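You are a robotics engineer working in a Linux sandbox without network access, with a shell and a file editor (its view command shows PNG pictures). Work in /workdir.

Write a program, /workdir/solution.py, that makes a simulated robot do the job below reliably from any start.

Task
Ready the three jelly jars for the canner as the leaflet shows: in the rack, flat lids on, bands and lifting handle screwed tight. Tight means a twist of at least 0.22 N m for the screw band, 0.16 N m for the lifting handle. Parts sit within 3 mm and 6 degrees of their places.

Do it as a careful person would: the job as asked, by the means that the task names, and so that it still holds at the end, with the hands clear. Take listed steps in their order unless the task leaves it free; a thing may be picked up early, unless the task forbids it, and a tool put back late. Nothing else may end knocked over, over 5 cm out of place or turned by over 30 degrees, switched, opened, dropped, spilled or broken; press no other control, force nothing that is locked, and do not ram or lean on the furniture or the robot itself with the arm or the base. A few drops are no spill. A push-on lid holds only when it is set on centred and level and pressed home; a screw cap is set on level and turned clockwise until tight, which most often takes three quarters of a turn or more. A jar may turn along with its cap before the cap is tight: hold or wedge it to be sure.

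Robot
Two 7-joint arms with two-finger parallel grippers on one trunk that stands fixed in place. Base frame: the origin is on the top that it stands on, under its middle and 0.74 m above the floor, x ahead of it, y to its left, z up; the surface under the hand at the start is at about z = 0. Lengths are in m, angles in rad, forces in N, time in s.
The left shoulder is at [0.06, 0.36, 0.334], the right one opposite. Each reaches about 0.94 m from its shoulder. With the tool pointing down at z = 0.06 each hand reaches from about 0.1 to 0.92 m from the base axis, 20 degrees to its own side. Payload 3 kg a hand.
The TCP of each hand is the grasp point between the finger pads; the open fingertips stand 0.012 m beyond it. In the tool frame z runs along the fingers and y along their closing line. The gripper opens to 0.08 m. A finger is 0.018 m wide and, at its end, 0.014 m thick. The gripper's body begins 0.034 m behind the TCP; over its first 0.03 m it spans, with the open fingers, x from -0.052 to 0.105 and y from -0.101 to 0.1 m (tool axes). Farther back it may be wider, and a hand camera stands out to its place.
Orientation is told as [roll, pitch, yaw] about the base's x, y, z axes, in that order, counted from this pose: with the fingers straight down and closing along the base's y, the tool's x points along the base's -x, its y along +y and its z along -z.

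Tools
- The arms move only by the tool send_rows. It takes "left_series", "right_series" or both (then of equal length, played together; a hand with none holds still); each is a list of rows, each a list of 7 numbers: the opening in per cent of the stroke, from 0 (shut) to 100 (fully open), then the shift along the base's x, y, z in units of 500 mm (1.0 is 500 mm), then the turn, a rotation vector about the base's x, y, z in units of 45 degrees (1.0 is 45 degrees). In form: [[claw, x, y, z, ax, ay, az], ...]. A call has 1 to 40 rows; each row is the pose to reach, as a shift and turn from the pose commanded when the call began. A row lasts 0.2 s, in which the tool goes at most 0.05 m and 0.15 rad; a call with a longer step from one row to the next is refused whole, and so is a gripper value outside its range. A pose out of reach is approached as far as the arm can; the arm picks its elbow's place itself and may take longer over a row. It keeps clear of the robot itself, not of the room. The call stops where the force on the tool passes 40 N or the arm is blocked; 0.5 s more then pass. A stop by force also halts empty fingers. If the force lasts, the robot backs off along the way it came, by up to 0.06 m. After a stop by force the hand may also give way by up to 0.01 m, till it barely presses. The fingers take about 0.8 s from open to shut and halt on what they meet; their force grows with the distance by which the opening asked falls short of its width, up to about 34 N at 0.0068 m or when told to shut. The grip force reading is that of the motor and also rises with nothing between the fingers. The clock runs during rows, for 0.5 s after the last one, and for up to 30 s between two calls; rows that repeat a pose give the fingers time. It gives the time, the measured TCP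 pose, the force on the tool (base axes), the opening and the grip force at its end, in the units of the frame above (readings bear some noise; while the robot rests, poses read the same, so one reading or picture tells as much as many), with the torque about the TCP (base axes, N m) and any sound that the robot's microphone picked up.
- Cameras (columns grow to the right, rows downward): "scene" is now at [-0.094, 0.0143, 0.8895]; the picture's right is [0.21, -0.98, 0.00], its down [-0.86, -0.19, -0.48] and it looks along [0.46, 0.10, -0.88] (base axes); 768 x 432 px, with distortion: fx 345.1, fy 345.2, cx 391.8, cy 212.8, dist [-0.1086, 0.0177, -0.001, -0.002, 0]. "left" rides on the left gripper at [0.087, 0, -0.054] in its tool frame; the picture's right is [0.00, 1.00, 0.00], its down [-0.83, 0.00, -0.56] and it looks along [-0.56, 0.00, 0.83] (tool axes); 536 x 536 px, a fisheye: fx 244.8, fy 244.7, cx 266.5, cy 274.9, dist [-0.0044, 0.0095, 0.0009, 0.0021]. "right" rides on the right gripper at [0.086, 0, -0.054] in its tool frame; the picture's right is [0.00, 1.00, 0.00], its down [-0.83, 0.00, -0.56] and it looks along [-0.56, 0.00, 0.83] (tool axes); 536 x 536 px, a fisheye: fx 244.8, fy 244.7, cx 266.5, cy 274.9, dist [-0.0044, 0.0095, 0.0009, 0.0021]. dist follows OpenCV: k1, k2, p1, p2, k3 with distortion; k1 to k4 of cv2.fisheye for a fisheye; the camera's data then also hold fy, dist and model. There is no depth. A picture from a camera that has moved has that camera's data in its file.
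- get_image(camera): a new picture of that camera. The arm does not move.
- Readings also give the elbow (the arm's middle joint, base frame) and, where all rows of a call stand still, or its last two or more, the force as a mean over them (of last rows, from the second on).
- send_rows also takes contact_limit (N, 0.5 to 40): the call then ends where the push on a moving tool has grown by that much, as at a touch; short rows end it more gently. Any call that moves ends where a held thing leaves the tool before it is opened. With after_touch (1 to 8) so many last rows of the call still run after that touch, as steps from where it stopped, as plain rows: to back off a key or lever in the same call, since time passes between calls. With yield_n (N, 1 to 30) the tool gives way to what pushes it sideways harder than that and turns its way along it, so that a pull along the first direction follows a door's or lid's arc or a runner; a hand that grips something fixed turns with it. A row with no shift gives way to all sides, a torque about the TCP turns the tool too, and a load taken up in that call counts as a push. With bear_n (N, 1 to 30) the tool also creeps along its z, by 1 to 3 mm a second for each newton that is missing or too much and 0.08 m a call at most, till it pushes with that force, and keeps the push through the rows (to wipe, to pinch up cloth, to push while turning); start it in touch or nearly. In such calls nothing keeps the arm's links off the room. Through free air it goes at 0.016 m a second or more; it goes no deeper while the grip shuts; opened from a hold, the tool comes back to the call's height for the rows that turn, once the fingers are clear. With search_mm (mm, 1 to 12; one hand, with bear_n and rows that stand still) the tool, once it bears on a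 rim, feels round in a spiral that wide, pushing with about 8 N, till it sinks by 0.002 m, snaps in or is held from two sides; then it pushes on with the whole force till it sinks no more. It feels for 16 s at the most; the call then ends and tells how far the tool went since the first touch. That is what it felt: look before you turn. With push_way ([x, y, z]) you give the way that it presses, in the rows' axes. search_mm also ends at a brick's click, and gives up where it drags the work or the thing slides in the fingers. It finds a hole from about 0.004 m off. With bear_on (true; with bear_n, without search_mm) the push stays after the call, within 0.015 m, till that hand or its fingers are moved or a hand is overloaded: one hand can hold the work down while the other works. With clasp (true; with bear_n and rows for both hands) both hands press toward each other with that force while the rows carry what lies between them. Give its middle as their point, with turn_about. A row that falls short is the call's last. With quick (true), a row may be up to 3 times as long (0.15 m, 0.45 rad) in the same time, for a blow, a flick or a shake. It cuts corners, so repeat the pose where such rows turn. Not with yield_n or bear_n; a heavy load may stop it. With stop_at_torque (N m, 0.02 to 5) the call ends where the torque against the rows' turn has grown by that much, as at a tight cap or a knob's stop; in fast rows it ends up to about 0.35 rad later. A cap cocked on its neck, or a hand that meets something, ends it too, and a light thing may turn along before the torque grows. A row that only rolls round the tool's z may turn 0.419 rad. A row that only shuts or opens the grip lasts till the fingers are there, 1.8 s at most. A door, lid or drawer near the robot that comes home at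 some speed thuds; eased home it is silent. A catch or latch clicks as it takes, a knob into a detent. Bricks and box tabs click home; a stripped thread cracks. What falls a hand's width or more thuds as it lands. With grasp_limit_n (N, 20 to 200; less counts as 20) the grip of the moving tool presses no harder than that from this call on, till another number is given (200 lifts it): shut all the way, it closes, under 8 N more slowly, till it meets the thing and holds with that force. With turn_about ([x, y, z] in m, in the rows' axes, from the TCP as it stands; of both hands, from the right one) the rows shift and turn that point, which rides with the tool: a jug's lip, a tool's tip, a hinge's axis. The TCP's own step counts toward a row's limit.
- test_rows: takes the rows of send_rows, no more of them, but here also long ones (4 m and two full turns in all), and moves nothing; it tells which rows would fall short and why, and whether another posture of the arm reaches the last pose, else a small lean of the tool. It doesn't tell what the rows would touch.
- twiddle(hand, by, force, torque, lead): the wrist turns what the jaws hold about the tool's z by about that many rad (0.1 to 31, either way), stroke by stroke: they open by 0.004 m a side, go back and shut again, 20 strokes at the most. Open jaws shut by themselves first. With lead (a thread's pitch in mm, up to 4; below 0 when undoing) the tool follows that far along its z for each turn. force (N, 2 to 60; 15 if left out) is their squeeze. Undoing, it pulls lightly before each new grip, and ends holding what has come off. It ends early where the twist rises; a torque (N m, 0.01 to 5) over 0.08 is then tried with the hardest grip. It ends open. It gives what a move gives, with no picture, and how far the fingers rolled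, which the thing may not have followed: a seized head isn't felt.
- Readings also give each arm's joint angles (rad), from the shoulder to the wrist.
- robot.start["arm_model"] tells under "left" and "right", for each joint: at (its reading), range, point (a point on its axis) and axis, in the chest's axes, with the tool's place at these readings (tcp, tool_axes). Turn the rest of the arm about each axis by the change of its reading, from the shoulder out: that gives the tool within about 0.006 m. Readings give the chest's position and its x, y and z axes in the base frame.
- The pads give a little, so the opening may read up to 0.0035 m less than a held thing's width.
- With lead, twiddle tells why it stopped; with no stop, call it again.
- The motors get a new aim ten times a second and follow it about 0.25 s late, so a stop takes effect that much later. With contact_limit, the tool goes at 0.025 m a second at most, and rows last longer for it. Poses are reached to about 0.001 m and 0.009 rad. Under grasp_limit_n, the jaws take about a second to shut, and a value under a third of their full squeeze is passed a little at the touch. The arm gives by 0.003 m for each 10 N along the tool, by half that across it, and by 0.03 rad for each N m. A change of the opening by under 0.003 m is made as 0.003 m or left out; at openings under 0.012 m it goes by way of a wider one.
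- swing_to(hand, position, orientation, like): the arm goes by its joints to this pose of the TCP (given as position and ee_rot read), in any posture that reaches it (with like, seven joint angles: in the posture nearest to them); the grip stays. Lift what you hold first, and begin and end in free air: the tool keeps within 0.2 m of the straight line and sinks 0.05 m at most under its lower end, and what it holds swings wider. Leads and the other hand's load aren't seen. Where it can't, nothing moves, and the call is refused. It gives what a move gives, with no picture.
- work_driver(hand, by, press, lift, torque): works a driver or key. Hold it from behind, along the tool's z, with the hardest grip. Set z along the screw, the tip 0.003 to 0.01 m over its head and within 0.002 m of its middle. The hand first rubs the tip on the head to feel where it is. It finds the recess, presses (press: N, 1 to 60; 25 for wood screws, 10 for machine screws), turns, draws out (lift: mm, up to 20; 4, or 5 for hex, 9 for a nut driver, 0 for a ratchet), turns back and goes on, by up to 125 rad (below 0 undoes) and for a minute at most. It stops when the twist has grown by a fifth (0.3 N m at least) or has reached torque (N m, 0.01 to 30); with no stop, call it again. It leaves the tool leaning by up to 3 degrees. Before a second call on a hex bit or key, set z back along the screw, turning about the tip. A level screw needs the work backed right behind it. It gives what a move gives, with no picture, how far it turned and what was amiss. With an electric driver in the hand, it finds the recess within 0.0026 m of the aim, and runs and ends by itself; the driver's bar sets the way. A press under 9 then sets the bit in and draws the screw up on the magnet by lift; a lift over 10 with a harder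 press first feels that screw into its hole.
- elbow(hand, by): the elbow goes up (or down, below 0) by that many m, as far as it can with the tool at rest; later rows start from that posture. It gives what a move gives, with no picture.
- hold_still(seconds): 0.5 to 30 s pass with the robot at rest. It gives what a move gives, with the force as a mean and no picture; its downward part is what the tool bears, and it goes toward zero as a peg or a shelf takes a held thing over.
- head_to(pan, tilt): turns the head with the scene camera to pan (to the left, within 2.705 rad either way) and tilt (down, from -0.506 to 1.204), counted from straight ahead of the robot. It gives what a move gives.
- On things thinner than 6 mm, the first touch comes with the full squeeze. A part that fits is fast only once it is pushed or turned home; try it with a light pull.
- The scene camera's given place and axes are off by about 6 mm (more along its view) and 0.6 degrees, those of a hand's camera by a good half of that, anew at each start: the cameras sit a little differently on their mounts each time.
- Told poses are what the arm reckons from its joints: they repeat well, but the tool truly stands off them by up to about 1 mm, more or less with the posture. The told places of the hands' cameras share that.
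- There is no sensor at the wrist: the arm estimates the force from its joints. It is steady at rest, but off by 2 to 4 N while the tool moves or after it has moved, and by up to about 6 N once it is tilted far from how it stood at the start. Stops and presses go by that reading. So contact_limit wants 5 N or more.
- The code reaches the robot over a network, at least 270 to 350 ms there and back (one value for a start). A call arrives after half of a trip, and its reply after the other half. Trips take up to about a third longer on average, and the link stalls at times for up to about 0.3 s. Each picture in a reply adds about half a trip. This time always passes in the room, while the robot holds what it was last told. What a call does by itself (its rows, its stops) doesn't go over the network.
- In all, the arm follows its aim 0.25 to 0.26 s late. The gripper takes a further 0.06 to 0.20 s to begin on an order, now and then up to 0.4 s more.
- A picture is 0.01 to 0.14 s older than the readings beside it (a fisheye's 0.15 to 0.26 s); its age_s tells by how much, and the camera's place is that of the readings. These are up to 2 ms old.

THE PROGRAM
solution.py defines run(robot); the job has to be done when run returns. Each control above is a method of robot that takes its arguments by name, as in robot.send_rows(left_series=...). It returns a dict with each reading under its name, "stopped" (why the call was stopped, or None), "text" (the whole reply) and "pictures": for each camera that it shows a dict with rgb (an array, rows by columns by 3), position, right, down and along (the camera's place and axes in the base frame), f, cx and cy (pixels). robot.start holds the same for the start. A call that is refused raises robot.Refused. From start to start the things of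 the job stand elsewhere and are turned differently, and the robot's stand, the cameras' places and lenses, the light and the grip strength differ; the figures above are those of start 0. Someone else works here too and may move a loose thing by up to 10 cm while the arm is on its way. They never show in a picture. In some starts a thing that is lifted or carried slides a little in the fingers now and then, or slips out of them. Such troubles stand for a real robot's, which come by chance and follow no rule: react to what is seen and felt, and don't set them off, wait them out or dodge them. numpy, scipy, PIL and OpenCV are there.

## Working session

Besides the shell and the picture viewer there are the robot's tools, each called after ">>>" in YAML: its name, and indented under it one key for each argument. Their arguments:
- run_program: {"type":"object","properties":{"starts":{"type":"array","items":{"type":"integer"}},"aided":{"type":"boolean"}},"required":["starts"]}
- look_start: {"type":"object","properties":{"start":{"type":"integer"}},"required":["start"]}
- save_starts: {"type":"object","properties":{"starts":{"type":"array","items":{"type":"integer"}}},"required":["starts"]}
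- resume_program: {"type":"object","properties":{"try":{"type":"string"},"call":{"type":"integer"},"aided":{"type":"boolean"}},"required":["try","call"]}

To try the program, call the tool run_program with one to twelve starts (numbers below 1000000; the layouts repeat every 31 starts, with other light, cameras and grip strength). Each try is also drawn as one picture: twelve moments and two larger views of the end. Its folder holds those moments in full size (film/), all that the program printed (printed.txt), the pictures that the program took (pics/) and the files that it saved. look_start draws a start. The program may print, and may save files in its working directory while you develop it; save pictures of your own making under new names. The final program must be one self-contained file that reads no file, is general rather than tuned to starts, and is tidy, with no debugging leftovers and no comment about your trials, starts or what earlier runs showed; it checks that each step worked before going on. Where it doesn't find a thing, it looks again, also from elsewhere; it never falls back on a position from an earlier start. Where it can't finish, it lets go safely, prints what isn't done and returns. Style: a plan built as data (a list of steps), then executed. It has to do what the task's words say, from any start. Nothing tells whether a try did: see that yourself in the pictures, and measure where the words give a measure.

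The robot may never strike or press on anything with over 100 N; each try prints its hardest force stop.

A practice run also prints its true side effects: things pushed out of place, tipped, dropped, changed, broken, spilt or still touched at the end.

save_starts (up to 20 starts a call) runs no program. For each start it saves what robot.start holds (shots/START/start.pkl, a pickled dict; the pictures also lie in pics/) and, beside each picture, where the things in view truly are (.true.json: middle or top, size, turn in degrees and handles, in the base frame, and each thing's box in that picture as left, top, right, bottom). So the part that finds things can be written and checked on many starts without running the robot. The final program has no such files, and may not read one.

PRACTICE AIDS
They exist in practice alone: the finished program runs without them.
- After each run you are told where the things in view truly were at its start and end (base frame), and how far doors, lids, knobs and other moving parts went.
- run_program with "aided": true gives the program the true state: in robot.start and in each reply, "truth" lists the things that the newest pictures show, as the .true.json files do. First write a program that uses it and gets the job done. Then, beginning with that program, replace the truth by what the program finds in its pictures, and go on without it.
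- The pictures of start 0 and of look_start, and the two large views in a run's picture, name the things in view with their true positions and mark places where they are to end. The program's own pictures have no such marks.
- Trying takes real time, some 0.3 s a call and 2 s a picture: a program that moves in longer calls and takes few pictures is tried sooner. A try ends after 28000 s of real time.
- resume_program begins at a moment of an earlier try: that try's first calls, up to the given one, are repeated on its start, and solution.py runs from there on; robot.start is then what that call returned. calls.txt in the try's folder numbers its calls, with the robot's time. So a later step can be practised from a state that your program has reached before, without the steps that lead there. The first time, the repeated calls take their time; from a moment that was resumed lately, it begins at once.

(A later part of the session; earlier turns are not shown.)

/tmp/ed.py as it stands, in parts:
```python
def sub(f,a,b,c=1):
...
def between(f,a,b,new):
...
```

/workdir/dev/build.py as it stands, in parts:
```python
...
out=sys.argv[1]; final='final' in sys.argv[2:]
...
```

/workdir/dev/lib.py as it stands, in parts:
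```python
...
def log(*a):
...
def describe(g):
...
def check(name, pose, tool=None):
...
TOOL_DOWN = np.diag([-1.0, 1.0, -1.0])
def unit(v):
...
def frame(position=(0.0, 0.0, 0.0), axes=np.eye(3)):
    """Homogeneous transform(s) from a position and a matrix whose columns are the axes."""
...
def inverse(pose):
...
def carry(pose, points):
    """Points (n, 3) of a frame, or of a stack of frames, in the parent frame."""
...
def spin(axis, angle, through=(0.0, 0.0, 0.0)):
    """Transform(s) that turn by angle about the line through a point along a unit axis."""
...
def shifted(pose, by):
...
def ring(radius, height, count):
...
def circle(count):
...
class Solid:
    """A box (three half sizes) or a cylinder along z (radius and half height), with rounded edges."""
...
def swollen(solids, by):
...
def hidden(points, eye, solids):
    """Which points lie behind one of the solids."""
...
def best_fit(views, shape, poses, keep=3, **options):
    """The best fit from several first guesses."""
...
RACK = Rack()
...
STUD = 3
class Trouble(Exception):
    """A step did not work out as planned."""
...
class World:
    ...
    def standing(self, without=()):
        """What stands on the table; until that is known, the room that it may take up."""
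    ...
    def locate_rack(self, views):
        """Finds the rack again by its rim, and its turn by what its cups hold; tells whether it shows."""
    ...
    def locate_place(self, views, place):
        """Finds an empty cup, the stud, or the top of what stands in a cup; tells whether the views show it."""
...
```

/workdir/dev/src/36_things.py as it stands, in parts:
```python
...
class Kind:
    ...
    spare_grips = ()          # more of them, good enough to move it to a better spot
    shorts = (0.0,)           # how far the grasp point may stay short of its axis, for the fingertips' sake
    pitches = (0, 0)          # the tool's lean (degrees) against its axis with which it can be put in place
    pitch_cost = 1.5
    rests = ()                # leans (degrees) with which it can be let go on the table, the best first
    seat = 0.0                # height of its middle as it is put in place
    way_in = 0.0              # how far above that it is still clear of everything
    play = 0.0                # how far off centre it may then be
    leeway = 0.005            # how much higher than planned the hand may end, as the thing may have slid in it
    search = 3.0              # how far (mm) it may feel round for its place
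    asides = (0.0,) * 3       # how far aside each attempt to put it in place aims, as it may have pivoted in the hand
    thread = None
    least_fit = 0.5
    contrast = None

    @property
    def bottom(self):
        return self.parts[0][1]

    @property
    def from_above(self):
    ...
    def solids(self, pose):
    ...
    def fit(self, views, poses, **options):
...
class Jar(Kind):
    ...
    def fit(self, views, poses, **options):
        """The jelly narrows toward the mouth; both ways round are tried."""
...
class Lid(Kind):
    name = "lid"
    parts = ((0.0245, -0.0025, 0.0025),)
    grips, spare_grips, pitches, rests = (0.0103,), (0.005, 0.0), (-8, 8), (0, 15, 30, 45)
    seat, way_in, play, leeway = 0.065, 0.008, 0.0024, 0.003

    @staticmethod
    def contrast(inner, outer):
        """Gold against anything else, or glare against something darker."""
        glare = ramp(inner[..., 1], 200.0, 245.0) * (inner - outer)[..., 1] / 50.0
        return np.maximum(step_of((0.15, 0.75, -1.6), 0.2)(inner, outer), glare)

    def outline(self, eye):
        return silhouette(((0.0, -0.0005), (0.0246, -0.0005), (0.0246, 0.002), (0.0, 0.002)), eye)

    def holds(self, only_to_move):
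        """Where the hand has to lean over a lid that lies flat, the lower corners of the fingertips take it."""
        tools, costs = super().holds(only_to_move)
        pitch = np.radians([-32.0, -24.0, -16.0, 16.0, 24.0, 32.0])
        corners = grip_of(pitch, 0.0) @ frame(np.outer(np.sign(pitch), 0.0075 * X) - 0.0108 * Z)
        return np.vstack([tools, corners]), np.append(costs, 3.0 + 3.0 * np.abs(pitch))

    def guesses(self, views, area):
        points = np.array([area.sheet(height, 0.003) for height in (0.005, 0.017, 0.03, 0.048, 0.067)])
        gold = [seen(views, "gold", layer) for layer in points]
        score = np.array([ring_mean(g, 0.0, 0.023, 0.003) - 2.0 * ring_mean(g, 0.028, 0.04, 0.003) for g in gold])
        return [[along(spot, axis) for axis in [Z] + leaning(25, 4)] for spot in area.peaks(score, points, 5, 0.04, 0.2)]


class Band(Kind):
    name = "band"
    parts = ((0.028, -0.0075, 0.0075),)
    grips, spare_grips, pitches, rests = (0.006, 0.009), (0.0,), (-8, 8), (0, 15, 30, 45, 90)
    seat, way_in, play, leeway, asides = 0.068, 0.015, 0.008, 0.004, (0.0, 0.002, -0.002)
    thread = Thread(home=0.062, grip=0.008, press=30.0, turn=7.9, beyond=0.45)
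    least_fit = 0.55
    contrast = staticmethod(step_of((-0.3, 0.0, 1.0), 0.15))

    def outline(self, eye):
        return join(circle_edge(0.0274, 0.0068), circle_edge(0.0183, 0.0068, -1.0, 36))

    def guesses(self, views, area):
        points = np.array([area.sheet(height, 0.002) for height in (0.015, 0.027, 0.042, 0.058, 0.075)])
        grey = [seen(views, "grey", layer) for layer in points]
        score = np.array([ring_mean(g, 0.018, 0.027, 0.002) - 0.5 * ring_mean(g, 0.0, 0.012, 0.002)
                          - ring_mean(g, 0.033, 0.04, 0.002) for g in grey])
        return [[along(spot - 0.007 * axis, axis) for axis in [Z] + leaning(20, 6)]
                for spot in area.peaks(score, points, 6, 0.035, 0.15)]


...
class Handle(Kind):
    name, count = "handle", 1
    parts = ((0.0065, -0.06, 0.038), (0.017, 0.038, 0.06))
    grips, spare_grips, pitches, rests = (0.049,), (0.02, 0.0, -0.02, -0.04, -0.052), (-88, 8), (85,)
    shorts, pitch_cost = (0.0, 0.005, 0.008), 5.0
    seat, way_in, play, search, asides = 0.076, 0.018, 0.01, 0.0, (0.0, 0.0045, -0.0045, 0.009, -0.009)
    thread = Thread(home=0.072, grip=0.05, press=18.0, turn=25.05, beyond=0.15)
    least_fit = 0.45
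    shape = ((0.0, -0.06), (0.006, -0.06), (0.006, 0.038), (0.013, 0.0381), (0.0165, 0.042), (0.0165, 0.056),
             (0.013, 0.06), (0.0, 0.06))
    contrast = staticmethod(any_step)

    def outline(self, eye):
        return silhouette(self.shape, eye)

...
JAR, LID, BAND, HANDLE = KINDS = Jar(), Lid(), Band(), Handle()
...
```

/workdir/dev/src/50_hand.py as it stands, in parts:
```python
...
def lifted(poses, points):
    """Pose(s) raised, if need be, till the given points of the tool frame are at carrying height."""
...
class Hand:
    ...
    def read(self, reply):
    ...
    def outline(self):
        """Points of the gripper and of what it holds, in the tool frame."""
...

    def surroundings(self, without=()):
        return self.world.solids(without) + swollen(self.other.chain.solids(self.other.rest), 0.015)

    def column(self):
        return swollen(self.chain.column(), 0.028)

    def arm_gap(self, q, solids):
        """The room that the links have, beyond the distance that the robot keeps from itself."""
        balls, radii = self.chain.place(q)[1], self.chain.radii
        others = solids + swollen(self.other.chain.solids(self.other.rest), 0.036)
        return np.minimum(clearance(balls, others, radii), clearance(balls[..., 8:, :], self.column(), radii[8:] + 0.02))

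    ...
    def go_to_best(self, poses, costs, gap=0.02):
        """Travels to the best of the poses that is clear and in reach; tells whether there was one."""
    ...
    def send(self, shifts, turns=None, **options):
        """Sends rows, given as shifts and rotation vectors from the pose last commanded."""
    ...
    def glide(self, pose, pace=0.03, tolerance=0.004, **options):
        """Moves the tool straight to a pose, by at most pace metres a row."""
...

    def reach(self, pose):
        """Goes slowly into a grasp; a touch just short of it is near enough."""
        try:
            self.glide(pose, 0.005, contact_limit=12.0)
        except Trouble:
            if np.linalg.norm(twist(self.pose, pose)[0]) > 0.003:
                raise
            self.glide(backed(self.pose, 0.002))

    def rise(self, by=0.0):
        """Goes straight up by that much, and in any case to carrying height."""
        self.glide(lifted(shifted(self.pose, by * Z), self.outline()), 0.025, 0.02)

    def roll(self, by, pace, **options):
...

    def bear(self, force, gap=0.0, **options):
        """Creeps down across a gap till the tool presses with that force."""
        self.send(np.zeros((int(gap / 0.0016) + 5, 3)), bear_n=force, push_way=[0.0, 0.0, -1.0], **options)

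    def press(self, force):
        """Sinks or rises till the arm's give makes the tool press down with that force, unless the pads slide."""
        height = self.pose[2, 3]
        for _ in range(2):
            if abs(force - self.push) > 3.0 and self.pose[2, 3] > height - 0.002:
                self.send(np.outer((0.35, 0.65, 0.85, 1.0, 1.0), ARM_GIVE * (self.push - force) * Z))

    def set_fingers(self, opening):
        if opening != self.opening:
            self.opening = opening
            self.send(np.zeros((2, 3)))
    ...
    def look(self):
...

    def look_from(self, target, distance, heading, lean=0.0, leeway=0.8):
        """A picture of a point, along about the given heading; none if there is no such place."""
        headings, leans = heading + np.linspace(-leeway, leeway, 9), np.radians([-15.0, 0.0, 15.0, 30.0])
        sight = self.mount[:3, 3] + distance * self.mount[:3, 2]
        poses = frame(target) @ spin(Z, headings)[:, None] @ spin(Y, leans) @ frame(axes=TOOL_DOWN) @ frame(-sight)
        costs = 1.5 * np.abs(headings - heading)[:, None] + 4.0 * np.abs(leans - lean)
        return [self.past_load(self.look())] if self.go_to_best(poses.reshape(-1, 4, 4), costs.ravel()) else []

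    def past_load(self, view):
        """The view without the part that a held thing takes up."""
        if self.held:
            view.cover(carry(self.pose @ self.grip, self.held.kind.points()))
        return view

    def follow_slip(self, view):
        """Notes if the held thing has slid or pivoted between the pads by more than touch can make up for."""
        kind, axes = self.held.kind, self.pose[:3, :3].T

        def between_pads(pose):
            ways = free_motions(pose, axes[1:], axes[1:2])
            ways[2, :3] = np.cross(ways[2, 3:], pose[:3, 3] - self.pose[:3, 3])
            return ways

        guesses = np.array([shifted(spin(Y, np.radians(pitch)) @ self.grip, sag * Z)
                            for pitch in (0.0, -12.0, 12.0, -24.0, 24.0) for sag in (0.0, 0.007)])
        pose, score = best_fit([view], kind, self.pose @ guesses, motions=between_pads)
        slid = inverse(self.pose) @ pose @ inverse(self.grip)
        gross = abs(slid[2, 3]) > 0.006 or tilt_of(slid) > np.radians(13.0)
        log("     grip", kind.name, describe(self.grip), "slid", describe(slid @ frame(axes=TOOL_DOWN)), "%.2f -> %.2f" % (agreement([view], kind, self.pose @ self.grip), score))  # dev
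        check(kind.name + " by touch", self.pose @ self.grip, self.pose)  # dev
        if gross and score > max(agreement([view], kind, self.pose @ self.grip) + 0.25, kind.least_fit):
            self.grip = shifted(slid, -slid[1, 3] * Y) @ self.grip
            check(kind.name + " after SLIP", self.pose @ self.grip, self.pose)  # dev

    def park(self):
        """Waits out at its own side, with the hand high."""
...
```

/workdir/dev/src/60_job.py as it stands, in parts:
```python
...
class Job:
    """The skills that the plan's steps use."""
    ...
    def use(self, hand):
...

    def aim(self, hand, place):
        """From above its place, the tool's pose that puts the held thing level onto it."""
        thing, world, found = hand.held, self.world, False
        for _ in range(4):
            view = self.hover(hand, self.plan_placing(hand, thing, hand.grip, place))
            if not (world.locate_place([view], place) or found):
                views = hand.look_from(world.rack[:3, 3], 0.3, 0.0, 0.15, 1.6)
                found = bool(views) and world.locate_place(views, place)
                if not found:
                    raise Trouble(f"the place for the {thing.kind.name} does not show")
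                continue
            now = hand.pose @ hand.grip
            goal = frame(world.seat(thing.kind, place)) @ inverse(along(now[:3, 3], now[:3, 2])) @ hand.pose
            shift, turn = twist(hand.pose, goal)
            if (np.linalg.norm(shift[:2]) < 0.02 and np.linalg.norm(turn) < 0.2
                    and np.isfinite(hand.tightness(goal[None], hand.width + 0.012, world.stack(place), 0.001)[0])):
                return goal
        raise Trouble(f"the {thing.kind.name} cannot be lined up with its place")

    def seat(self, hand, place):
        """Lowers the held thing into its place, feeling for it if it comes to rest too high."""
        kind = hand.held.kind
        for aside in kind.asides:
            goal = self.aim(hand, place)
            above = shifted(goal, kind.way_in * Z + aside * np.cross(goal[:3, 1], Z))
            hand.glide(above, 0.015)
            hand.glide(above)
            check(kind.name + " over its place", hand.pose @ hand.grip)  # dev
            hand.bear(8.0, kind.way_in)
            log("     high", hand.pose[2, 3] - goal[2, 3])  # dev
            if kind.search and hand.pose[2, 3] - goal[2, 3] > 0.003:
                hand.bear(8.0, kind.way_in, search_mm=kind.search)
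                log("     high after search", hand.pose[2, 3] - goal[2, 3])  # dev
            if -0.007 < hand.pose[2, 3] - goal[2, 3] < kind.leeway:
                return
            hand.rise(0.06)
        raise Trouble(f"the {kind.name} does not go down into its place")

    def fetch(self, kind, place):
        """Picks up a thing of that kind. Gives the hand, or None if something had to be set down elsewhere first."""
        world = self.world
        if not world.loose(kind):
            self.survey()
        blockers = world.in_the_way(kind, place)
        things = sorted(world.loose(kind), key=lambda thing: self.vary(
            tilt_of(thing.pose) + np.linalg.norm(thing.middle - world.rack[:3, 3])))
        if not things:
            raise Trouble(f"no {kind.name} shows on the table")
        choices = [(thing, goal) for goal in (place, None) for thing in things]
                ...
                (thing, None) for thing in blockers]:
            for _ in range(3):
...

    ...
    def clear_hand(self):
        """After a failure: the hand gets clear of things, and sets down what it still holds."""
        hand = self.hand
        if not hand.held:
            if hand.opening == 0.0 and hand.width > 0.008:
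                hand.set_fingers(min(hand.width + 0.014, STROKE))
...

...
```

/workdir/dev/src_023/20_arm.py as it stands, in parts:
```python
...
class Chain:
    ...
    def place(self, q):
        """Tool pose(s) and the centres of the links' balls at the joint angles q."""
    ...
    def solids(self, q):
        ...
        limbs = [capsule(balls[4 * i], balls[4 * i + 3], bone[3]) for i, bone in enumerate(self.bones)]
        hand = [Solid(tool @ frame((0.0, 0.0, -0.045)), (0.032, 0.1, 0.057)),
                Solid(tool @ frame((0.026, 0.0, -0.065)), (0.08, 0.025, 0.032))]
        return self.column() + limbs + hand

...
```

```bash
cd /workdir; cat /tmp/ed.py; cat dev/dry.sh; cat dev/fake.py; cp -r dev/src dev/src_029
```

```text
def sub(f,a,b,c=1):
    p='/workdir/dev/src/'+f; s=open(p).read(); assert a in s,(f,a); open(p,'w').write(s.replace(a,b,c))
def between(f,a,b,new):
    p='/workdir/dev/src/'+f; s=open(p).read(); i=s.index(a); j=s.index(b,i+1) if b else len(s); open(p,'w').write(s[:i]+new+s[j:])
#!/bin/bash
export OMP_NUM_THREADS=1 OPENBLAS_NUM_THREADS=1
cd /workdir; python3 dev/build.py dev/lib.py
echo "$@" | tr ' ' '\n' | xargs -P2 -I{} sh -c 'timeout 500 python3 dev/fake.py {} 2>&1 | uniq -c | tail -4 | cut -c1-170'
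"""kinematic stand-in for the robot with perception stubs, for dry runs of the planner"""
import sys,time; sys.path.insert(0,'/workdir/dev')
from common import *
import lib as S
from lib import *
class Fake:
    class Refused(Exception): pass
    def __init__(s,n):
        s.start=start(n); s.start['truth']=None; s.r=dict(s.start); s.r['text']=''; s.n=0; s.job=None
        s.C={h:Chain(s.start['arm_model'][h],np.array(s.start['chest position'])) for h in('left','right')}
    def put(s,h,T,q,dt,stopped=None):
        s.r=dict(s.r); s.r[h+'_position']=T[:3,3].tolist(); s.r[h+'_ee_rot']=Rotation.from_matrix(T[:3,:3]@TOOL_DOWN).as_euler('xyz').tolist(); s.r[h+'_joint angles']=list(q); s.n+=1; S._T['n']=0
        s.r['clock']+=dt+.9; s.r['stopped']=stopped; return s.r
    def swing_to(s,hand,position,orientation,like):
        dt=1+1.2*np.abs(np.array(like)-s.r[hand+'_joint angles']).max()
        return s.put(hand,frame(position,Rotation.from_euler('xyz',orientation).as_matrix()@TOOL_DOWN),like,dt)
    def send_rows(s,**k):
        h='left' if 'left_series' in k else 'right'; q=np.array(s.r[h+'_joint angles']); stopped=None
        T=T0=frame(s.r[h+'_position'],Rotation.from_euler('xyz',s.r[h+'_ee_rot']).as_matrix()@TOOL_DOWN)
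        R=np.array(k[h+'_series']); assert 1<=len(R)<=40,len(R)
        for r in R:
            T1=frame(T0[:3,3]+r[1:4]*.5,Rotation.from_rotvec(r[4:]*np.pi/4).as_matrix()@T0[:3,:3])
            if 'bear_n' in k and r[6]: T1[2,3]+=r[6]*np.pi/4*(0.00076 if s.cur.kind is BAND else 0.00016)
            q1=s.C[h].follow(q,T1)
            if q1 is None or s.C[h].margin(q1)<0: S.log('FAKE no ik'); print('no ik'); break
            q,T=q1,T1
            if 'stop_at_torque' in k:
                th=s.cur; 
                if s.job.world.turned[th.place]-r[6]*np.pi/4>th.kind.thread.turn: stopped='the torque grew'; break
        s.r[h+'_grip_width']=r[0]*0.0008 if r[0]>0 else s.w
        return s.put(h,T,q,.2*len(R),stopped)
def pose_of(t,kind,rng):
    tl=np.radians(t['tilt']); a=rng.uniform(0,6.28)
    if kind is HANDLE: a=np.radians(t['yaw'])+np.pi/2
    return along(np.array(t['centre']),[np.sin(tl)*np.cos(a),np.sin(tl)*np.sin(a),np.cos(tl)])
def dry(n):
    f=Fake(n); T=truth(n); rng=np.random.default_rng(n)
    g=lambda nm:[t for t in T if t['name'].endswith(nm)]
    def survey(job):
        w=job.world; lp=lambda t,d:level_pose(*t['centre'][:2],np.radians(t['yaw']+d))
        w.rack=lp(g('rack')[0],RACKYAW); w.far=w.rack[0,3]+0.38; w.left=w.rack[1,3]+.61
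        w.leaflet=lp(g('leaflet')[0],90); w.boards={LID_BOARD:lp(g('lid board')[0],90)}
        if g('jar board'): w.boards[JAR_BOARD]=lp(g('jar board')[0],90)
        if w.things: raise Trouble('second survey')
        for kind in KINDS:
            for t in g(kind.name):
                p=pose_of(t,kind,rng)
                if t['tilt'] and kind is not HANDLE:
                    P=[pose_of(t,kind,rng) for _ in range(60)]
                    p=max(P,key=lambda p:-abs(clearance(carry(p,kind.points()),w.ground()[1:])-0.0))
                if t['tilt'] and kind is HANDLE:
                    tl=np.radians(t['tilt']); V=[View(f.start['pictures']['scene'])]
                    P=[along(np.array(t['centre']),[np.sin(tl)*np.cos(a),np.sin(tl)*np.sin(a),np.cos(tl)]) for a in np.radians(t['yaw']+np.array([270,90] if n!=1 else [90]))]
                    p=max(P,key=lambda p:HANDLE.likeness(V,shifted(p,grid((-.008,0,.008),(-.008,0,.008),(0,)))).max())
                if ONLY and kind is not HANDLE:
                    k=len([x for x in w.things if x.kind is kind]); th=Thing(kind,frame((*carry(w.rack,CUPS)[k,:2],kind.thread.home if kind.thread else kind.seat)),[],1); th.place=k; w.tight[k]=True; w.things.append(th); continue
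                w.things.append(Thing(kind,p,[],1))
        for lid in g('lid'): w.pedestals.append(Solid(frame(np.array(lid['centre']) * (1.0, 1.0, 0.0)), (0.017, PEDESTAL_TOP - 0.001)))
        job.overviews=[View(f.start['pictures']['scene'])]
    Job.survey=survey; Job.look_again=lambda s,m:None
    Hand.look=lambda s:None
    Hand.follow_slip=Hand.past_load=Hand.press=lambda s,v:True
    World.refine=lambda *a:None; World.locate_stack=World.still_placed=World.locate_rack=World.review_rack=lambda *a:True
    def shut(s,kind,height): f.w=kind.width(height); _shut(s,kind,height)
    Hand.shut_on=shut
    Hand.bear=lambda s,force,gap=0,**k: s.glide(shifted(s.pose,-gap*Z),0.0016)
    def gtt(s,hand,thing): f.cur=thing; return _gtt(s,hand,thing)
    Job.close_on=gtt
    f.job=job=Job(f)
    plan=[st for st in PLAN if st.kind is HANDLE or st.place<len(g('jar'))]
    un=job.carry_out(plan)
    return f,[u.words for u in un]+[sum(1 for l in open(S._LOG[0].name) if l.startswith('PLAN'))]
_hover,_shut,_gtt=Job.hover,Hand.shut_on,Job.close_on
RACKYAW=90
import os; ONLY=os.environ.get('ONLY')
if __name__=='__main__':
    import os; os.chdir('/tmp')
    for n in map(int,sys.argv[1:]):
        t=time.time(); S._LOG[:]=[open(f'/tmp/dry{n}.txt','w',buffering=1)]; f,un=dry(n); print(n,'calls',f.n,'clock',round(f.r['clock']),'cpu',round(time.time()-t,1),un,flush=True)
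```

```bash
cd /workdir; cat > /tmp/e1.py <<'E'
exec(open('/tmp/ed.py').read())
sub('20_arm.py','''        hand = [Solid(tool @ frame((0.0, 0.0, -0.045)), (0.032, 0.1, 0.057)),
                Solid(tool @ frame((0.026, 0.0, -0.065)), (0.08, 0.025, 0.032))]
''','''        hand = [Solid(tool @ frame((0.0, 0.0, -0.068)), (0.032, 0.102, 0.035)),
                Solid(tool @ frame((0.0, 0.0, -0.011)), (0.012, 0.067, 0.024)),
                Solid(tool @ frame((0.026, 0.0, -0.065)), (0.08, 0.025, 0.032))]
''')
sub('50_hand.py','''        return self.world.solids(without) + swollen(self.other.chain.solids(self.other.rest), 0.015)
''','''        other = self.other
        load = other.held.kind.solids(other.pose @ other.grip) if other.held else []
        return self.world.solids(without) + swollen(other.chain.solids(other.rest) + load, 0.015)
''')
sub('50_hand.py','''    def reach(self, pose):''','''    def line_up(self, pose, point):
        """Glides to a pose, then makes up for what the arm has missed at a point of the tool frame."""
        self.glide(pose, 0.015)
        for _ in range(3):
            miss = (carry(pose, [point]) - carry(self.pose, [point]))[0]
            log("     miss", miss * 1000)  # dev
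            if np.linalg.norm(miss[:2]) > 0.0004:
                self.glide(shifted(self.pose, miss))

    def reach(self, pose):''')
between('50_hand.py','''    def bear(self''','''    def press(self''','''    def bear(self, force, gap=0.0, **options):
        """Creeps down across a gap till the tool presses with that force."""
        self.send(np.zeros((int(gap / 0.0016) + 5, 3)), bear_n=force, push_way=[0.0, 0.0, -1.0], **options)

    def sink(self, floor):
        """Lowers the load gently till it rests on something or is down at that height. Gives how high above it is."""
        for _ in range(4):
            height = self.pose[2, 3]
            self.bear(8.0, max(height - floor, 0.0))
            if height - self.pose[2, 3] < 0.001 or self.pose[2, 3] < floor + 0.001:
                break
        return self.pose[2, 3] - floor

''')
between('50_hand.py','''    def look_from(self''','''    def past_load''','''    def viewpoints(self, target, distance, headings, leans):
        """Tool poses, by heading and lean, in which the camera looks at a point from that distance."""
        sight = self.mount[:3, 3] + distance * self.mount[:3, 2]
        return frame(target) @ spin(Z, headings)[:, None] @ spin(Y, leans) @ frame(axes=TOOL_DOWN) @ frame(-sight)

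    def look_from(self, target, distance, heading, lean=0.0, leeway=0.8):
        """A picture of a point, along about the given heading; none if there is no such place."""
        headings, leans = heading + np.linspace(-leeway, leeway, 9), np.radians([-15.0, 0.0, 15.0, 30.0])
        poses = self.viewpoints(target, distance, headings, leans).reshape(-1, 4, 4)
        costs = 1.5 * np.abs(headings - heading)[:, None] + 4.0 * np.abs(leans - lean)
        return [self.past_load(self.look())] if self.go_to_best(poses, costs.ravel()) else []

    def look_at_other(self, hiders):
        """Pictures, from different sides, of the rack and of the handle that the other hand holds over it."""
        rack, views = self.world.rack[:3, 3], []
        poses = np.concatenate([self.viewpoints(rack + 0.08 * Z, distance, circle(24), np.radians([-30.0, -15.0, 0.0]))
                                for distance in (0.26, 0.32)]).reshape(-1, 4, 4)
        eyes = (poses @ self.mount)[:, :3, 3]
        tube = carry(self.other.pose @ self.other.grip, np.linspace(-0.06, 0.03, 7)[:, None] * Z)
        costs = 20.0 * np.linalg.norm(eyes - rack, axis=1) + [20.0 * hidden(tube, eye, hiders).mean() for eye in eyes]
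        for _ in range(3):
            if self.go_to_best(poses, costs):
                views.append(self.look())
                costs = costs + 15.0 * (unit((eyes - rack)[:, :2]) @ unit((views[-1].eye - rack)[:2])) ** 4
        return views

''')
sub('50_hand.py','''        guesses = np.array([shifted(spin(Y, np.radians(pitch)) @ self.grip, sag * Z)
                            for pitch in (0.0, -12.0, 12.0, -24.0, 24.0) for sag in (0.0, 0.007)])
        pose, score = best_fit([view], kind, self.pose @ guesses, motions=between_pads)
''','''        pose, score = best_fit([view], kind, self.slips((0.0, -12.0, 12.0, -24.0, 24.0)), motions=between_pads)
''')
sub('50_hand.py','''    def follow_slip(self, view):''','''    def slips(self, pitches):
        """Poses of the held thing if it has pivoted between the pads by so many degrees, or slid toward their tips."""
        return self.pose @ np.array([shifted(spin(Y, np.radians(pitch)) @ self.grip, sag * Z)
                                     for pitch in pitches for sag in (0.0, 0.007)])

    def follow_slip(self, view):''')
sub('60_job.py','''    def aim(self, hand, place):''','''    def sight(self, hand):
        """Has the other hand see how the held handle hangs over the rack; tells whether it showed.
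        Each picture is set right by the rack's rim, so that the camera's own errors drop out."""
        world, kind = self.world, hand.held.kind
        hand.rest, hiders = hand.q, hand.chain.solids(hand.q) + world.standing()
        views = hand.other.look_at_other(hiders)
        hand.other.park()
        if len(views) < 2 or not world.locate_rack(views):
            return False
        for view in views:
            rim = fit([view], RACK, world.rack, (0.004, 0.003, 0.002, 0.0015), sliding, hiders)[0]
            log("     rim", (rim - world.rack)[:2, 3] * 1000, view.eye)  # dev
            view.pose = shifted(view.pose, (world.rack - rim)[:3, 3])
        pose, score = best_fit(views, kind, hand.slips(np.linspace(-20.0, 20.0, 9)), hiders=hiders)
        log("     sighted", describe(inverse(hand.pose) @ pose @ inverse(hand.grip) @ frame(axes=TOOL_DOWN)), "tip moved", (carry(pose, [-0.06 * Z]) - carry(hand.pose @ hand.grip, [-0.06 * Z]))[0] * 1000, "%.2f" % score)  # dev
        check("handle sighted", pose)  # dev
        if score > kind.least_fit:
            hand.grip = inverse(hand.pose) @ pose
        return score > kind.least_fit

    def aim(self, hand, place):''')
sub('60_job.py','''            if not (world.locate_place([view], place) or found):
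''','''            if not (place == STUD and self.sight(hand) or world.locate_place([view], place) or found):
''')
between('60_job.py','''    def seat(self, hand, place):''','''    def fetch(self''','''    def seat(self, hand, place):
        """Lowers the held thing into its place, feeling for it if it comes to rest too high."""
        kind = hand.held.kind
        for aside in kind.asides:
            goal = self.aim(hand, place)
            for peck in kind.pecks:
                above = shifted(goal, kind.way_in * Z + aside * np.cross(goal[:3, 1], Z) + peck)
                hand.line_up(above, carry(hand.grip, [kind.bottom * Z])[0])
                check(kind.name + " over its place", hand.pose @ hand.grip)  # dev
                high = hand.sink(goal[2, 3])
                log("     high", high)  # dev
                if kind.search and high > 0.003:
                    hand.bear(8.0, kind.way_in, search_mm=kind.search)
                    high = hand.pose[2, 3] - goal[2, 3]
                    log("     high after search", high)  # dev
                if kind.leeway[0] < high < kind.leeway[1]:
                    return
                hand.rise(kind.way_in - high, 0.0)
                if high < 0.0:
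                    break
            hand.rise(0.04)
        raise Trouble(f"the {kind.name} does not go down into its place")

''')
sub('50_hand.py','''    def rise(self, by=0.0):
        """Goes straight up by that much, and in any case to carrying height."""
        self.glide(lifted(shifted(self.pose, by * Z), self.outline()), 0.025, 0.02)
''','''    def rise(self, by=0.0):
        """Goes straight up by that much, and in any case to carrying height."""
        self.glide(lifted(shifted(self.pose, by * Z), self.outline()), 0.025, 0.02)
''')
sub('60_job.py','''                hand.rise(kind.way_in - high, 0.0)
''','''                hand.glide(shifted(hand.pose, (kind.way_in - high) * Z), 0.015, 0.01)
''')
sub('36_things.py','''    leeway = 0.005            # how much higher than planned the hand may end, as the thing may have slid in it
''','''    leeway = -0.007, 0.005    # how much lower or higher than planned the hand may end, as the thing may have slid in it
''')
sub('36_things.py','''    thread = None
''','''    pecks = np.zeros((1, 3))  # the spots that each attempt tries, one after the other
    thread = None
''')
sub('36_things.py','''    seat, way_in, play, leeway = 0.065, 0.008, 0.0024, 0.003
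''','''    seat, way_in, play, leeway = 0.065, 0.008, 0.0024, (-0.007, 0.003)
''')
sub('36_things.py','''0.068, 0.015, 0.008, 0.004, (0.0''','''0.068, 0.015, 0.008, (-0.007, 0.004), (0.0''')
sub('36_things.py','''    seat, way_in, play, search, asides = 0.076, 0.018, 0.01, 0.0, (0.0, 0.0045, -0.0045, 0.009, -0.009)
''','''    seat, way_in, play, leeway = 0.076, 0.016, 0.01, (-0.0028, 0.005)
    search, pecks = 0.0, np.vstack([np.zeros(3), ring(0.0022, 0.0, 6)])
''')
sub('60_job.py','''        hand = self.hand
        if not hand.held:
            if hand.opening''','''        hand = self.use(self.hand)
        if not hand.held:
            if hand.opening''')
E
python3 /tmp/e1.py
cat > dev/x_peck.py <<'E'

_seat = Job.seat
def seat2(self, hand, place):
    kind = hand.held.kind
    if kind is HANDLE:
        goal = self.aim(hand, place); tip = carry(hand.grip, [kind.bottom * Z])[0]
        for peck in np.vstack([np.zeros(3), ring(0.0015, 0, 4), ring(0.0025, 0, 4), ring(0.0035, 0, 4)]):
            hand.line_up(shifted(goal, kind.way_in * Z + peck), tip)
            a = (carry(hand.pose, [tip]) - carry(goal, [tip]))[0]
            high = hand.sink(goal[2, 3])
            b = (carry(hand.pose, [tip]) - carry(goal, [tip]))[0]
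            log("PECK", np.round(peck[:2] * 1000, 1), "before", np.round(a * 1000, 1), "after", np.round(b * 1000, 1), "push", hand.push)
            hand.glide(shifted(hand.pose, (kind.way_in - high) * Z), 0.015, 0.01)
        hand.rise(0.04)
    _seat(self, hand, place)
Job.seat = seat2
PLAN = [s for s in PLAN if s.kind in (JAR, HANDLE) and s.action is Job.put]
MOST_SECONDS = 700.0
E
sed -i 's/^    Hand.look=lambda s:None/    import types; Hand.look=lambda s:types.SimpleNamespace(eye=(s.pose@s.mount)[:3,3])\n    def sight(s,hand):\n        hand.rest=hand.q; hid=hand.chain.solids(hand.q)+s.world.standing(); V=hand.other.look_at_other(hid); hand.other.park(); r=s.world.rack[:3,3]; tube=carry(hand.pose@hand.grip,np.linspace(-0.06,0.03,7)[:,None]*Z)\n        print("SIGHT",n,hand.side,[(int(np.degrees(np.arctan2(*(v.eye-r)[1::-1]))),int(np.degrees(np.arctan2(v.eye[2]-.08,np.linalg.norm((v.eye-r)[:2])))),int(100*np.linalg.norm(v.eye-r-.08*Z)),int(hidden(tube,v.eye,hid).sum())) for v in V]); return True\n    Job.sight=sight/' dev/fake.py
time ONLY=1 dev/dry.sh 0 1 2 3 4 5 6 7 8 9 10 11 12 13 14 15
```

```text
      1 SIGHT 0 left [(-44, 25, 25, 0), (-89, 25, 31, 0), (-29, 25, 25, 0)]
      1 0 calls 73 clock 156 cpu 5.2 [1]
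      1 SIGHT 2 left [(-60, 25, 26, 0), (-135, 40, 25, 0), (-165, 25, 25, 0)]
      1 2 calls 73 clock 169 cpu 9.4 [1]
      1 SIGHT 1 left [(-60, 25, 25, 0), (-120, 55, 25, 1), (-165, 55, 31, 1)]
      1 1 calls 85 clock 188 cpu 20.5 [3]
      1 SIGHT 3 left [(-135, 40, 31, 0), (179, 40, 26, 0), (-105, 25, 32, 0)]
      1 3 calls 71 clock 163 cpu 19.8 [1]
      1 SIGHT 4 left [(-150, 40, 32, 0), (-89, 25, 32, 0), (-74, 25, 32, 0)]
      1 4 calls 85 clock 195 cpu 22.9 [3]
      1 SIGHT 5 right [(75, 25, 31, 0), (165, 40, 32, 0), (150, 40, 32, 0)]
      1 5 calls 75 clock 170 cpu 18.3 [1]
      1 SIGHT 6 left [(-150, 25, 31, 1), (-135, 25, 31, 0), (-165, 40, 31, 0)]
      7 Trying again: there is no room to turn the handle
      1 6 calls 38 clock 79 cpu 59.5 ['lifting handle tight', 1]
      1 SIGHT 8 left [(-134, 40, 32, 0), (-59, 25, 32, 0), (-179, 40, 25, 0)]
      1 8 calls 81 clock 192 cpu 30.7 [1]
      1 SIGHT 9 left []
      1 9 calls 67 clock 149 cpu 4.0 [1]
      1 SIGHT 10 left [(-149, 40, 26, 0), (-89, 40, 32, 0), (-59, 25, 31, 1)]
      1 10 calls 67 clock 156 cpu 4.0 [1]
      1 SIGHT 11 left [(-59, 25, 26, 0), (-134, 55, 32, 0), (-179, 40, 31, 0)]
      1 11 calls 72 clock 166 cpu 5.0 [1]
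      1 SIGHT 7 left []
      1 7 calls 65 clock 145 cpu 96.7 [1]
      1 SIGHT 13 right [(104, 40, 25, 0), (179, 40, 32, 0), (59, 25, 26, 0)]
      1 13 calls 86 clock 193 cpu 18.5 [1]
      1 SIGHT 14 left [(-74, 25, 25, 0), (-164, 40, 25, 0), (-119, 40, 32, 0)]
      1 14 calls 70 clock 161 cpu 4.2 [1]
      1 SIGHT 12 right [(150, 40, 25, 0), (75, 25, 32, 0), (-179, 40, 31, 0)]
      1 12 calls 84 clock 189 cpu 36.3 [1]
      1 SIGHT 15 right [(104, 40, 25, 0), (179, 40, 32, 0), (59, 25, 26, 0)]
      7 Trying again: there is no room to turn the handle
      1 15 calls 39 clock 88 cpu 58.4 ['lifting handle tight', 1]
real	3m55.664s
user	6m54.187s
sys	0m1.399s
```

```bash
cd /workdir; for n in 7 9; do grep -v "option\|  #" /tmp/dry$n.txt | cut -c1-170 | head -40; done
```

```text
edge [1. 0. 0.] 0.368 25.6
edge [0. 1. 0.] 0.6 9.5
STEP lifting handle onto the stud
PLAN handle [0.504 0.251 0.013] tilt 84 3
route right [ 0.36 -0.56  0.34] [-0.63 -0.6   0.04  2.62  0.03  1.12 -0.61] 1
route left [0.5712 0.2409 0.112 ] [ 0.22  0.41 -0.05  2.09  0.25  0.93 -0.49] 2
route left [ 0.3558 -0.0166  0.1965] [ 0.86  0.8   0.13  1.38 -0.15  2.22 -3.18] 3
route right [ 0.2114 -0.0481  0.2598] [ 1.17 -0.62  0.01  2.9  -0.31  0.72  1.14] None
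route right [ 0.2188 -0.0104  0.1898] [ 0.6  -0.33  0.68  2.83 -0.65  0.5   1.84] None
route right [ 0.19   -0.104   0.2159] [ 0.17 -0.76  0.86  2.84 -2.37 -0.45 -3.29] None
route right [ 0.2114 -0.0481  0.2598] [ 0.87 -0.65  0.36  2.91  0.02  0.69  0.91] None
route right [ 0.2188 -0.0104  0.1898] [ 0.34 -0.45  1.    2.86 -0.32  0.42  1.61] None
route right [ 0.19   -0.104   0.2159] [ 0.32 -0.61  0.85  2.77 -2.75 -0.38 -2.83] None
route right [ 0.2114 -0.0481  0.2598] [ 0.62 -0.74  0.67  2.9   0.34  0.73  0.67] None
route right [ 0.2188 -0.0105  0.1898] [-2.7   0.39 -2.27  2.85 -0.48  0.45  1.72] None
route right [ 0.19   -0.104   0.2159] [ 1.22 -0.31  0.42  2.85  2.32 -0.47 -1.31] None
     miss [0. 0. 0.]
     miss [0. 0. 0.]
     miss [0. 0. 0.]
     high 0.0
STEP lifting handle tight
     screwing left 27 1.4 0.08 [ 1.17  0.16 -0.26  2.5   0.09  0.49  1.74] [ 0.59  0.16  0.29  2.5  -0.1   0.49 -3.33]
     screwing left 27 1.7 0.08 [ 1.47  0.18 -0.54  2.49  0.2   0.5   1.79] [ 0.86  0.15  0.04  2.5  -0.01  0.49 -3.26]
     screwing left 27 1.7 0.08 [ 0.84  0.16  0.06  2.5  -0.02  0.49  1.68] [ 0.19  0.2   0.68  2.49 -0.26  0.51 -3.34]
     screwing left 28 2.2 0.0448 [ 2.1   0.4  -1.13  2.46  0.66  0.61  1.79] [ 1.25  0.16 -0.34  2.5   0.12  0.49 -3.22]
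route left [ 0.352 -0.01   0.196] [ 1.19 -0.01 -0.29  2.48 -0.01  0.68  1.8 ] 1
     turned 5.20 []
     turned 10.40 []
     turned 15.60 []
     turned 20.80 []
     turned 24.85 []
     turned 25.07 []
     turned 25.09 []
     turned 25.21 []
route left [0.44 0.32 0.34] [ 0.19 -0.52 -0.08  2.56 -0.05  1.1  -1.43] 1
route right [ 0.3223 -0.0104  0.2096] [ 0.42 -0.06  0.44  2.45  0.28  0.94  0.67] 1
route right [ 0.3533 -0.0397  0.2096] [ 0.23 -0.06  0.66  2.44 -0.16  0.95 -0.61] 1
route right [ 0.435  -0.013   0.1948] [ 0.82  0.09 -0.07  2.34  0.01  0.7  -2.36] 1
route right [ 0.44 -0.56  0.34] [-0.34 -0.37 -0.13  2.43 -0.05  1.07 -2.01] 2
edge [1. 0. 0.] 0.376 44.3
edge [0. 1. 0.] 0.608 40.6
STEP lifting handle onto the stud
PLAN handle [0.452 0.081 0.02 ] tilt 93 3
route right [ 0.44 -0.56  0.34] [-0.51 -0.36  0.03  2.43  0.01  1.07 -0.49] 1
route left [0.3951 0.0221 0.0997] [ 0.96  0.27 -0.08  2.4  -0.72  0.65 -0.84] 3
route left [ 0.3057 -0.0664  0.197 ] [ 1.11  0.8  -0.08  1.35  0.03  2.18 -3.18] 3
     miss [-0.  0.  0.]
     miss [-0.  0.  0.]
     miss [-0.  0.  0.]
     high 0.0
STEP lifting handle tight
     screwing left 27 1.3 0.0534 [ 1.42  0.2  -0.36  2.45  0.14  0.51  1.71] [ 0.77  0.19  0.27  2.45 -0.11  0.51 -3.31]
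     screwing left 27 1.6 0.0624 [ 1.68  0.23 -0.61  2.45  0.26  0.52  1.76] [ 0.99  0.18  0.05  2.45 -0.02  0.5  -3.24]
     screwing left 27 2.3 0.0394 [ 1.11  0.18 -0.06  2.45  0.02  0.5   1.67] [ 0.42  0.23  0.6   2.45 -0.26  0.52 -3.33]
     screwing left 29 2.5 0.0304 [ 2.21  0.45 -1.1   2.41  0.7   0.64  1.79] [ 1.32  0.19 -0.26  2.45  0.1   0.51 -3.39]
route left [ 0.302 -0.06   0.196] [ 1.45  0.02 -0.4   2.43  0.02  0.69  1.8 ] 1
     turned 5.20 []
     turned 10.40 []
     turned 15.60 []
     turned 20.80 []
     turned 24.85 []
     turned 25.07 []
     turned 25.09 []
     turned 25.21 []
route left [0.44 0.32 0.34] [-0.55 -0.63  0.59  2.55  0.37  1.16 -1.78] 2
route right [ 0.274  -0.0589  0.209 ] [ 0.76 -0.25  0.12  2.67  0.29  0.91  0.67] 1
route right [ 0.3018 -0.088   0.209 ] [ 0.67 -0.26  0.25  2.67 -0.13  0.93 -0.61] 1
route right [ 0.383  -0.0644  0.1946] [ 0.73 -0.1   0.01  2.59  0.    0.65 -2.36] 1
route right [ 0.44 -0.56  0.34] [-0.34 -0.37 -0.13  2.43 -0.05  1.07 -2.01] 2
```

```bash
cd /workdir; cat > /tmp/e2.py <<'E'
exec(open('/tmp/ed.py').read())
sub('60_job.py','''        hand.rest, hiders = hand.q, hand.chain.solids(hand.q) + world.standing()
        views = hand.other.look_at_other(hiders)
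        hand.other.park()
''','''        hiders = hand.chain.solids(hand.q) + world.standing()
        views = hand.other.look_at_other(hiders)
        hand.other.park()
''')
sub('50_hand.py','''        return self.world.solids(without) + swollen(other.chain.solids(other.rest) + load, 0.015)
''','''        return self.world.solids(without) + swollen(other.obstacle() + load, 0.015)
''')
sub('50_hand.py','''        others = solids + swollen(self.other.chain.solids(self.other.rest), 0.036)
''','''        others = solids + swollen(self.other.obstacle(), 0.036)
''')
between('50_hand.py','''    def surroundings(self''','''    def column(self''','''    def obstacle(self):
        """The arm as the other one has to reckon with it: it is parked before that moves, unless it holds something."""
        if self.held:
            return self.chain.solids(self.q) + self.held.kind.solids(self.pose @ self.grip)
        return self.chain.solids(self.rest)

    def surroundings(self, without=()):
        return self.world.solids(without) + swollen(self.other.obstacle(), 0.015)

''')
sub('50_hand.py','''        for _ in range(3):
            if self.go_to_best(poses, costs):
                views.append(self.look())
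                costs = costs''','''        while len(views) < 3 and self.go_to_best(poses, costs):
            views.append(self.look())
            costs = costs''')
E
python3 /tmp/e2.py; sed -i 's/hand.rest=hand.q; hid=/hid=/' dev/fake.py; python3 dev/build.py solution.py dev/x_peck.py; python3 -m pyflakes solution.py; ONLY=1 dev/dry.sh 6 14
```

```text
      1 SIGHT 14 left [(-74, 25, 25, 0), (-164, 40, 25, 0), (-119, 40, 32, 0)]
      1 14 calls 70 clock 161 cpu 4.3 [1]
      1 SIGHT 6 left [(-150, 25, 31, 1), (-135, 25, 31, 0), (-165, 40, 31, 0)]
      1 6 calls 75 clock 169 cpu 58.3 [1]
python3.13: No module named pyflakes
```

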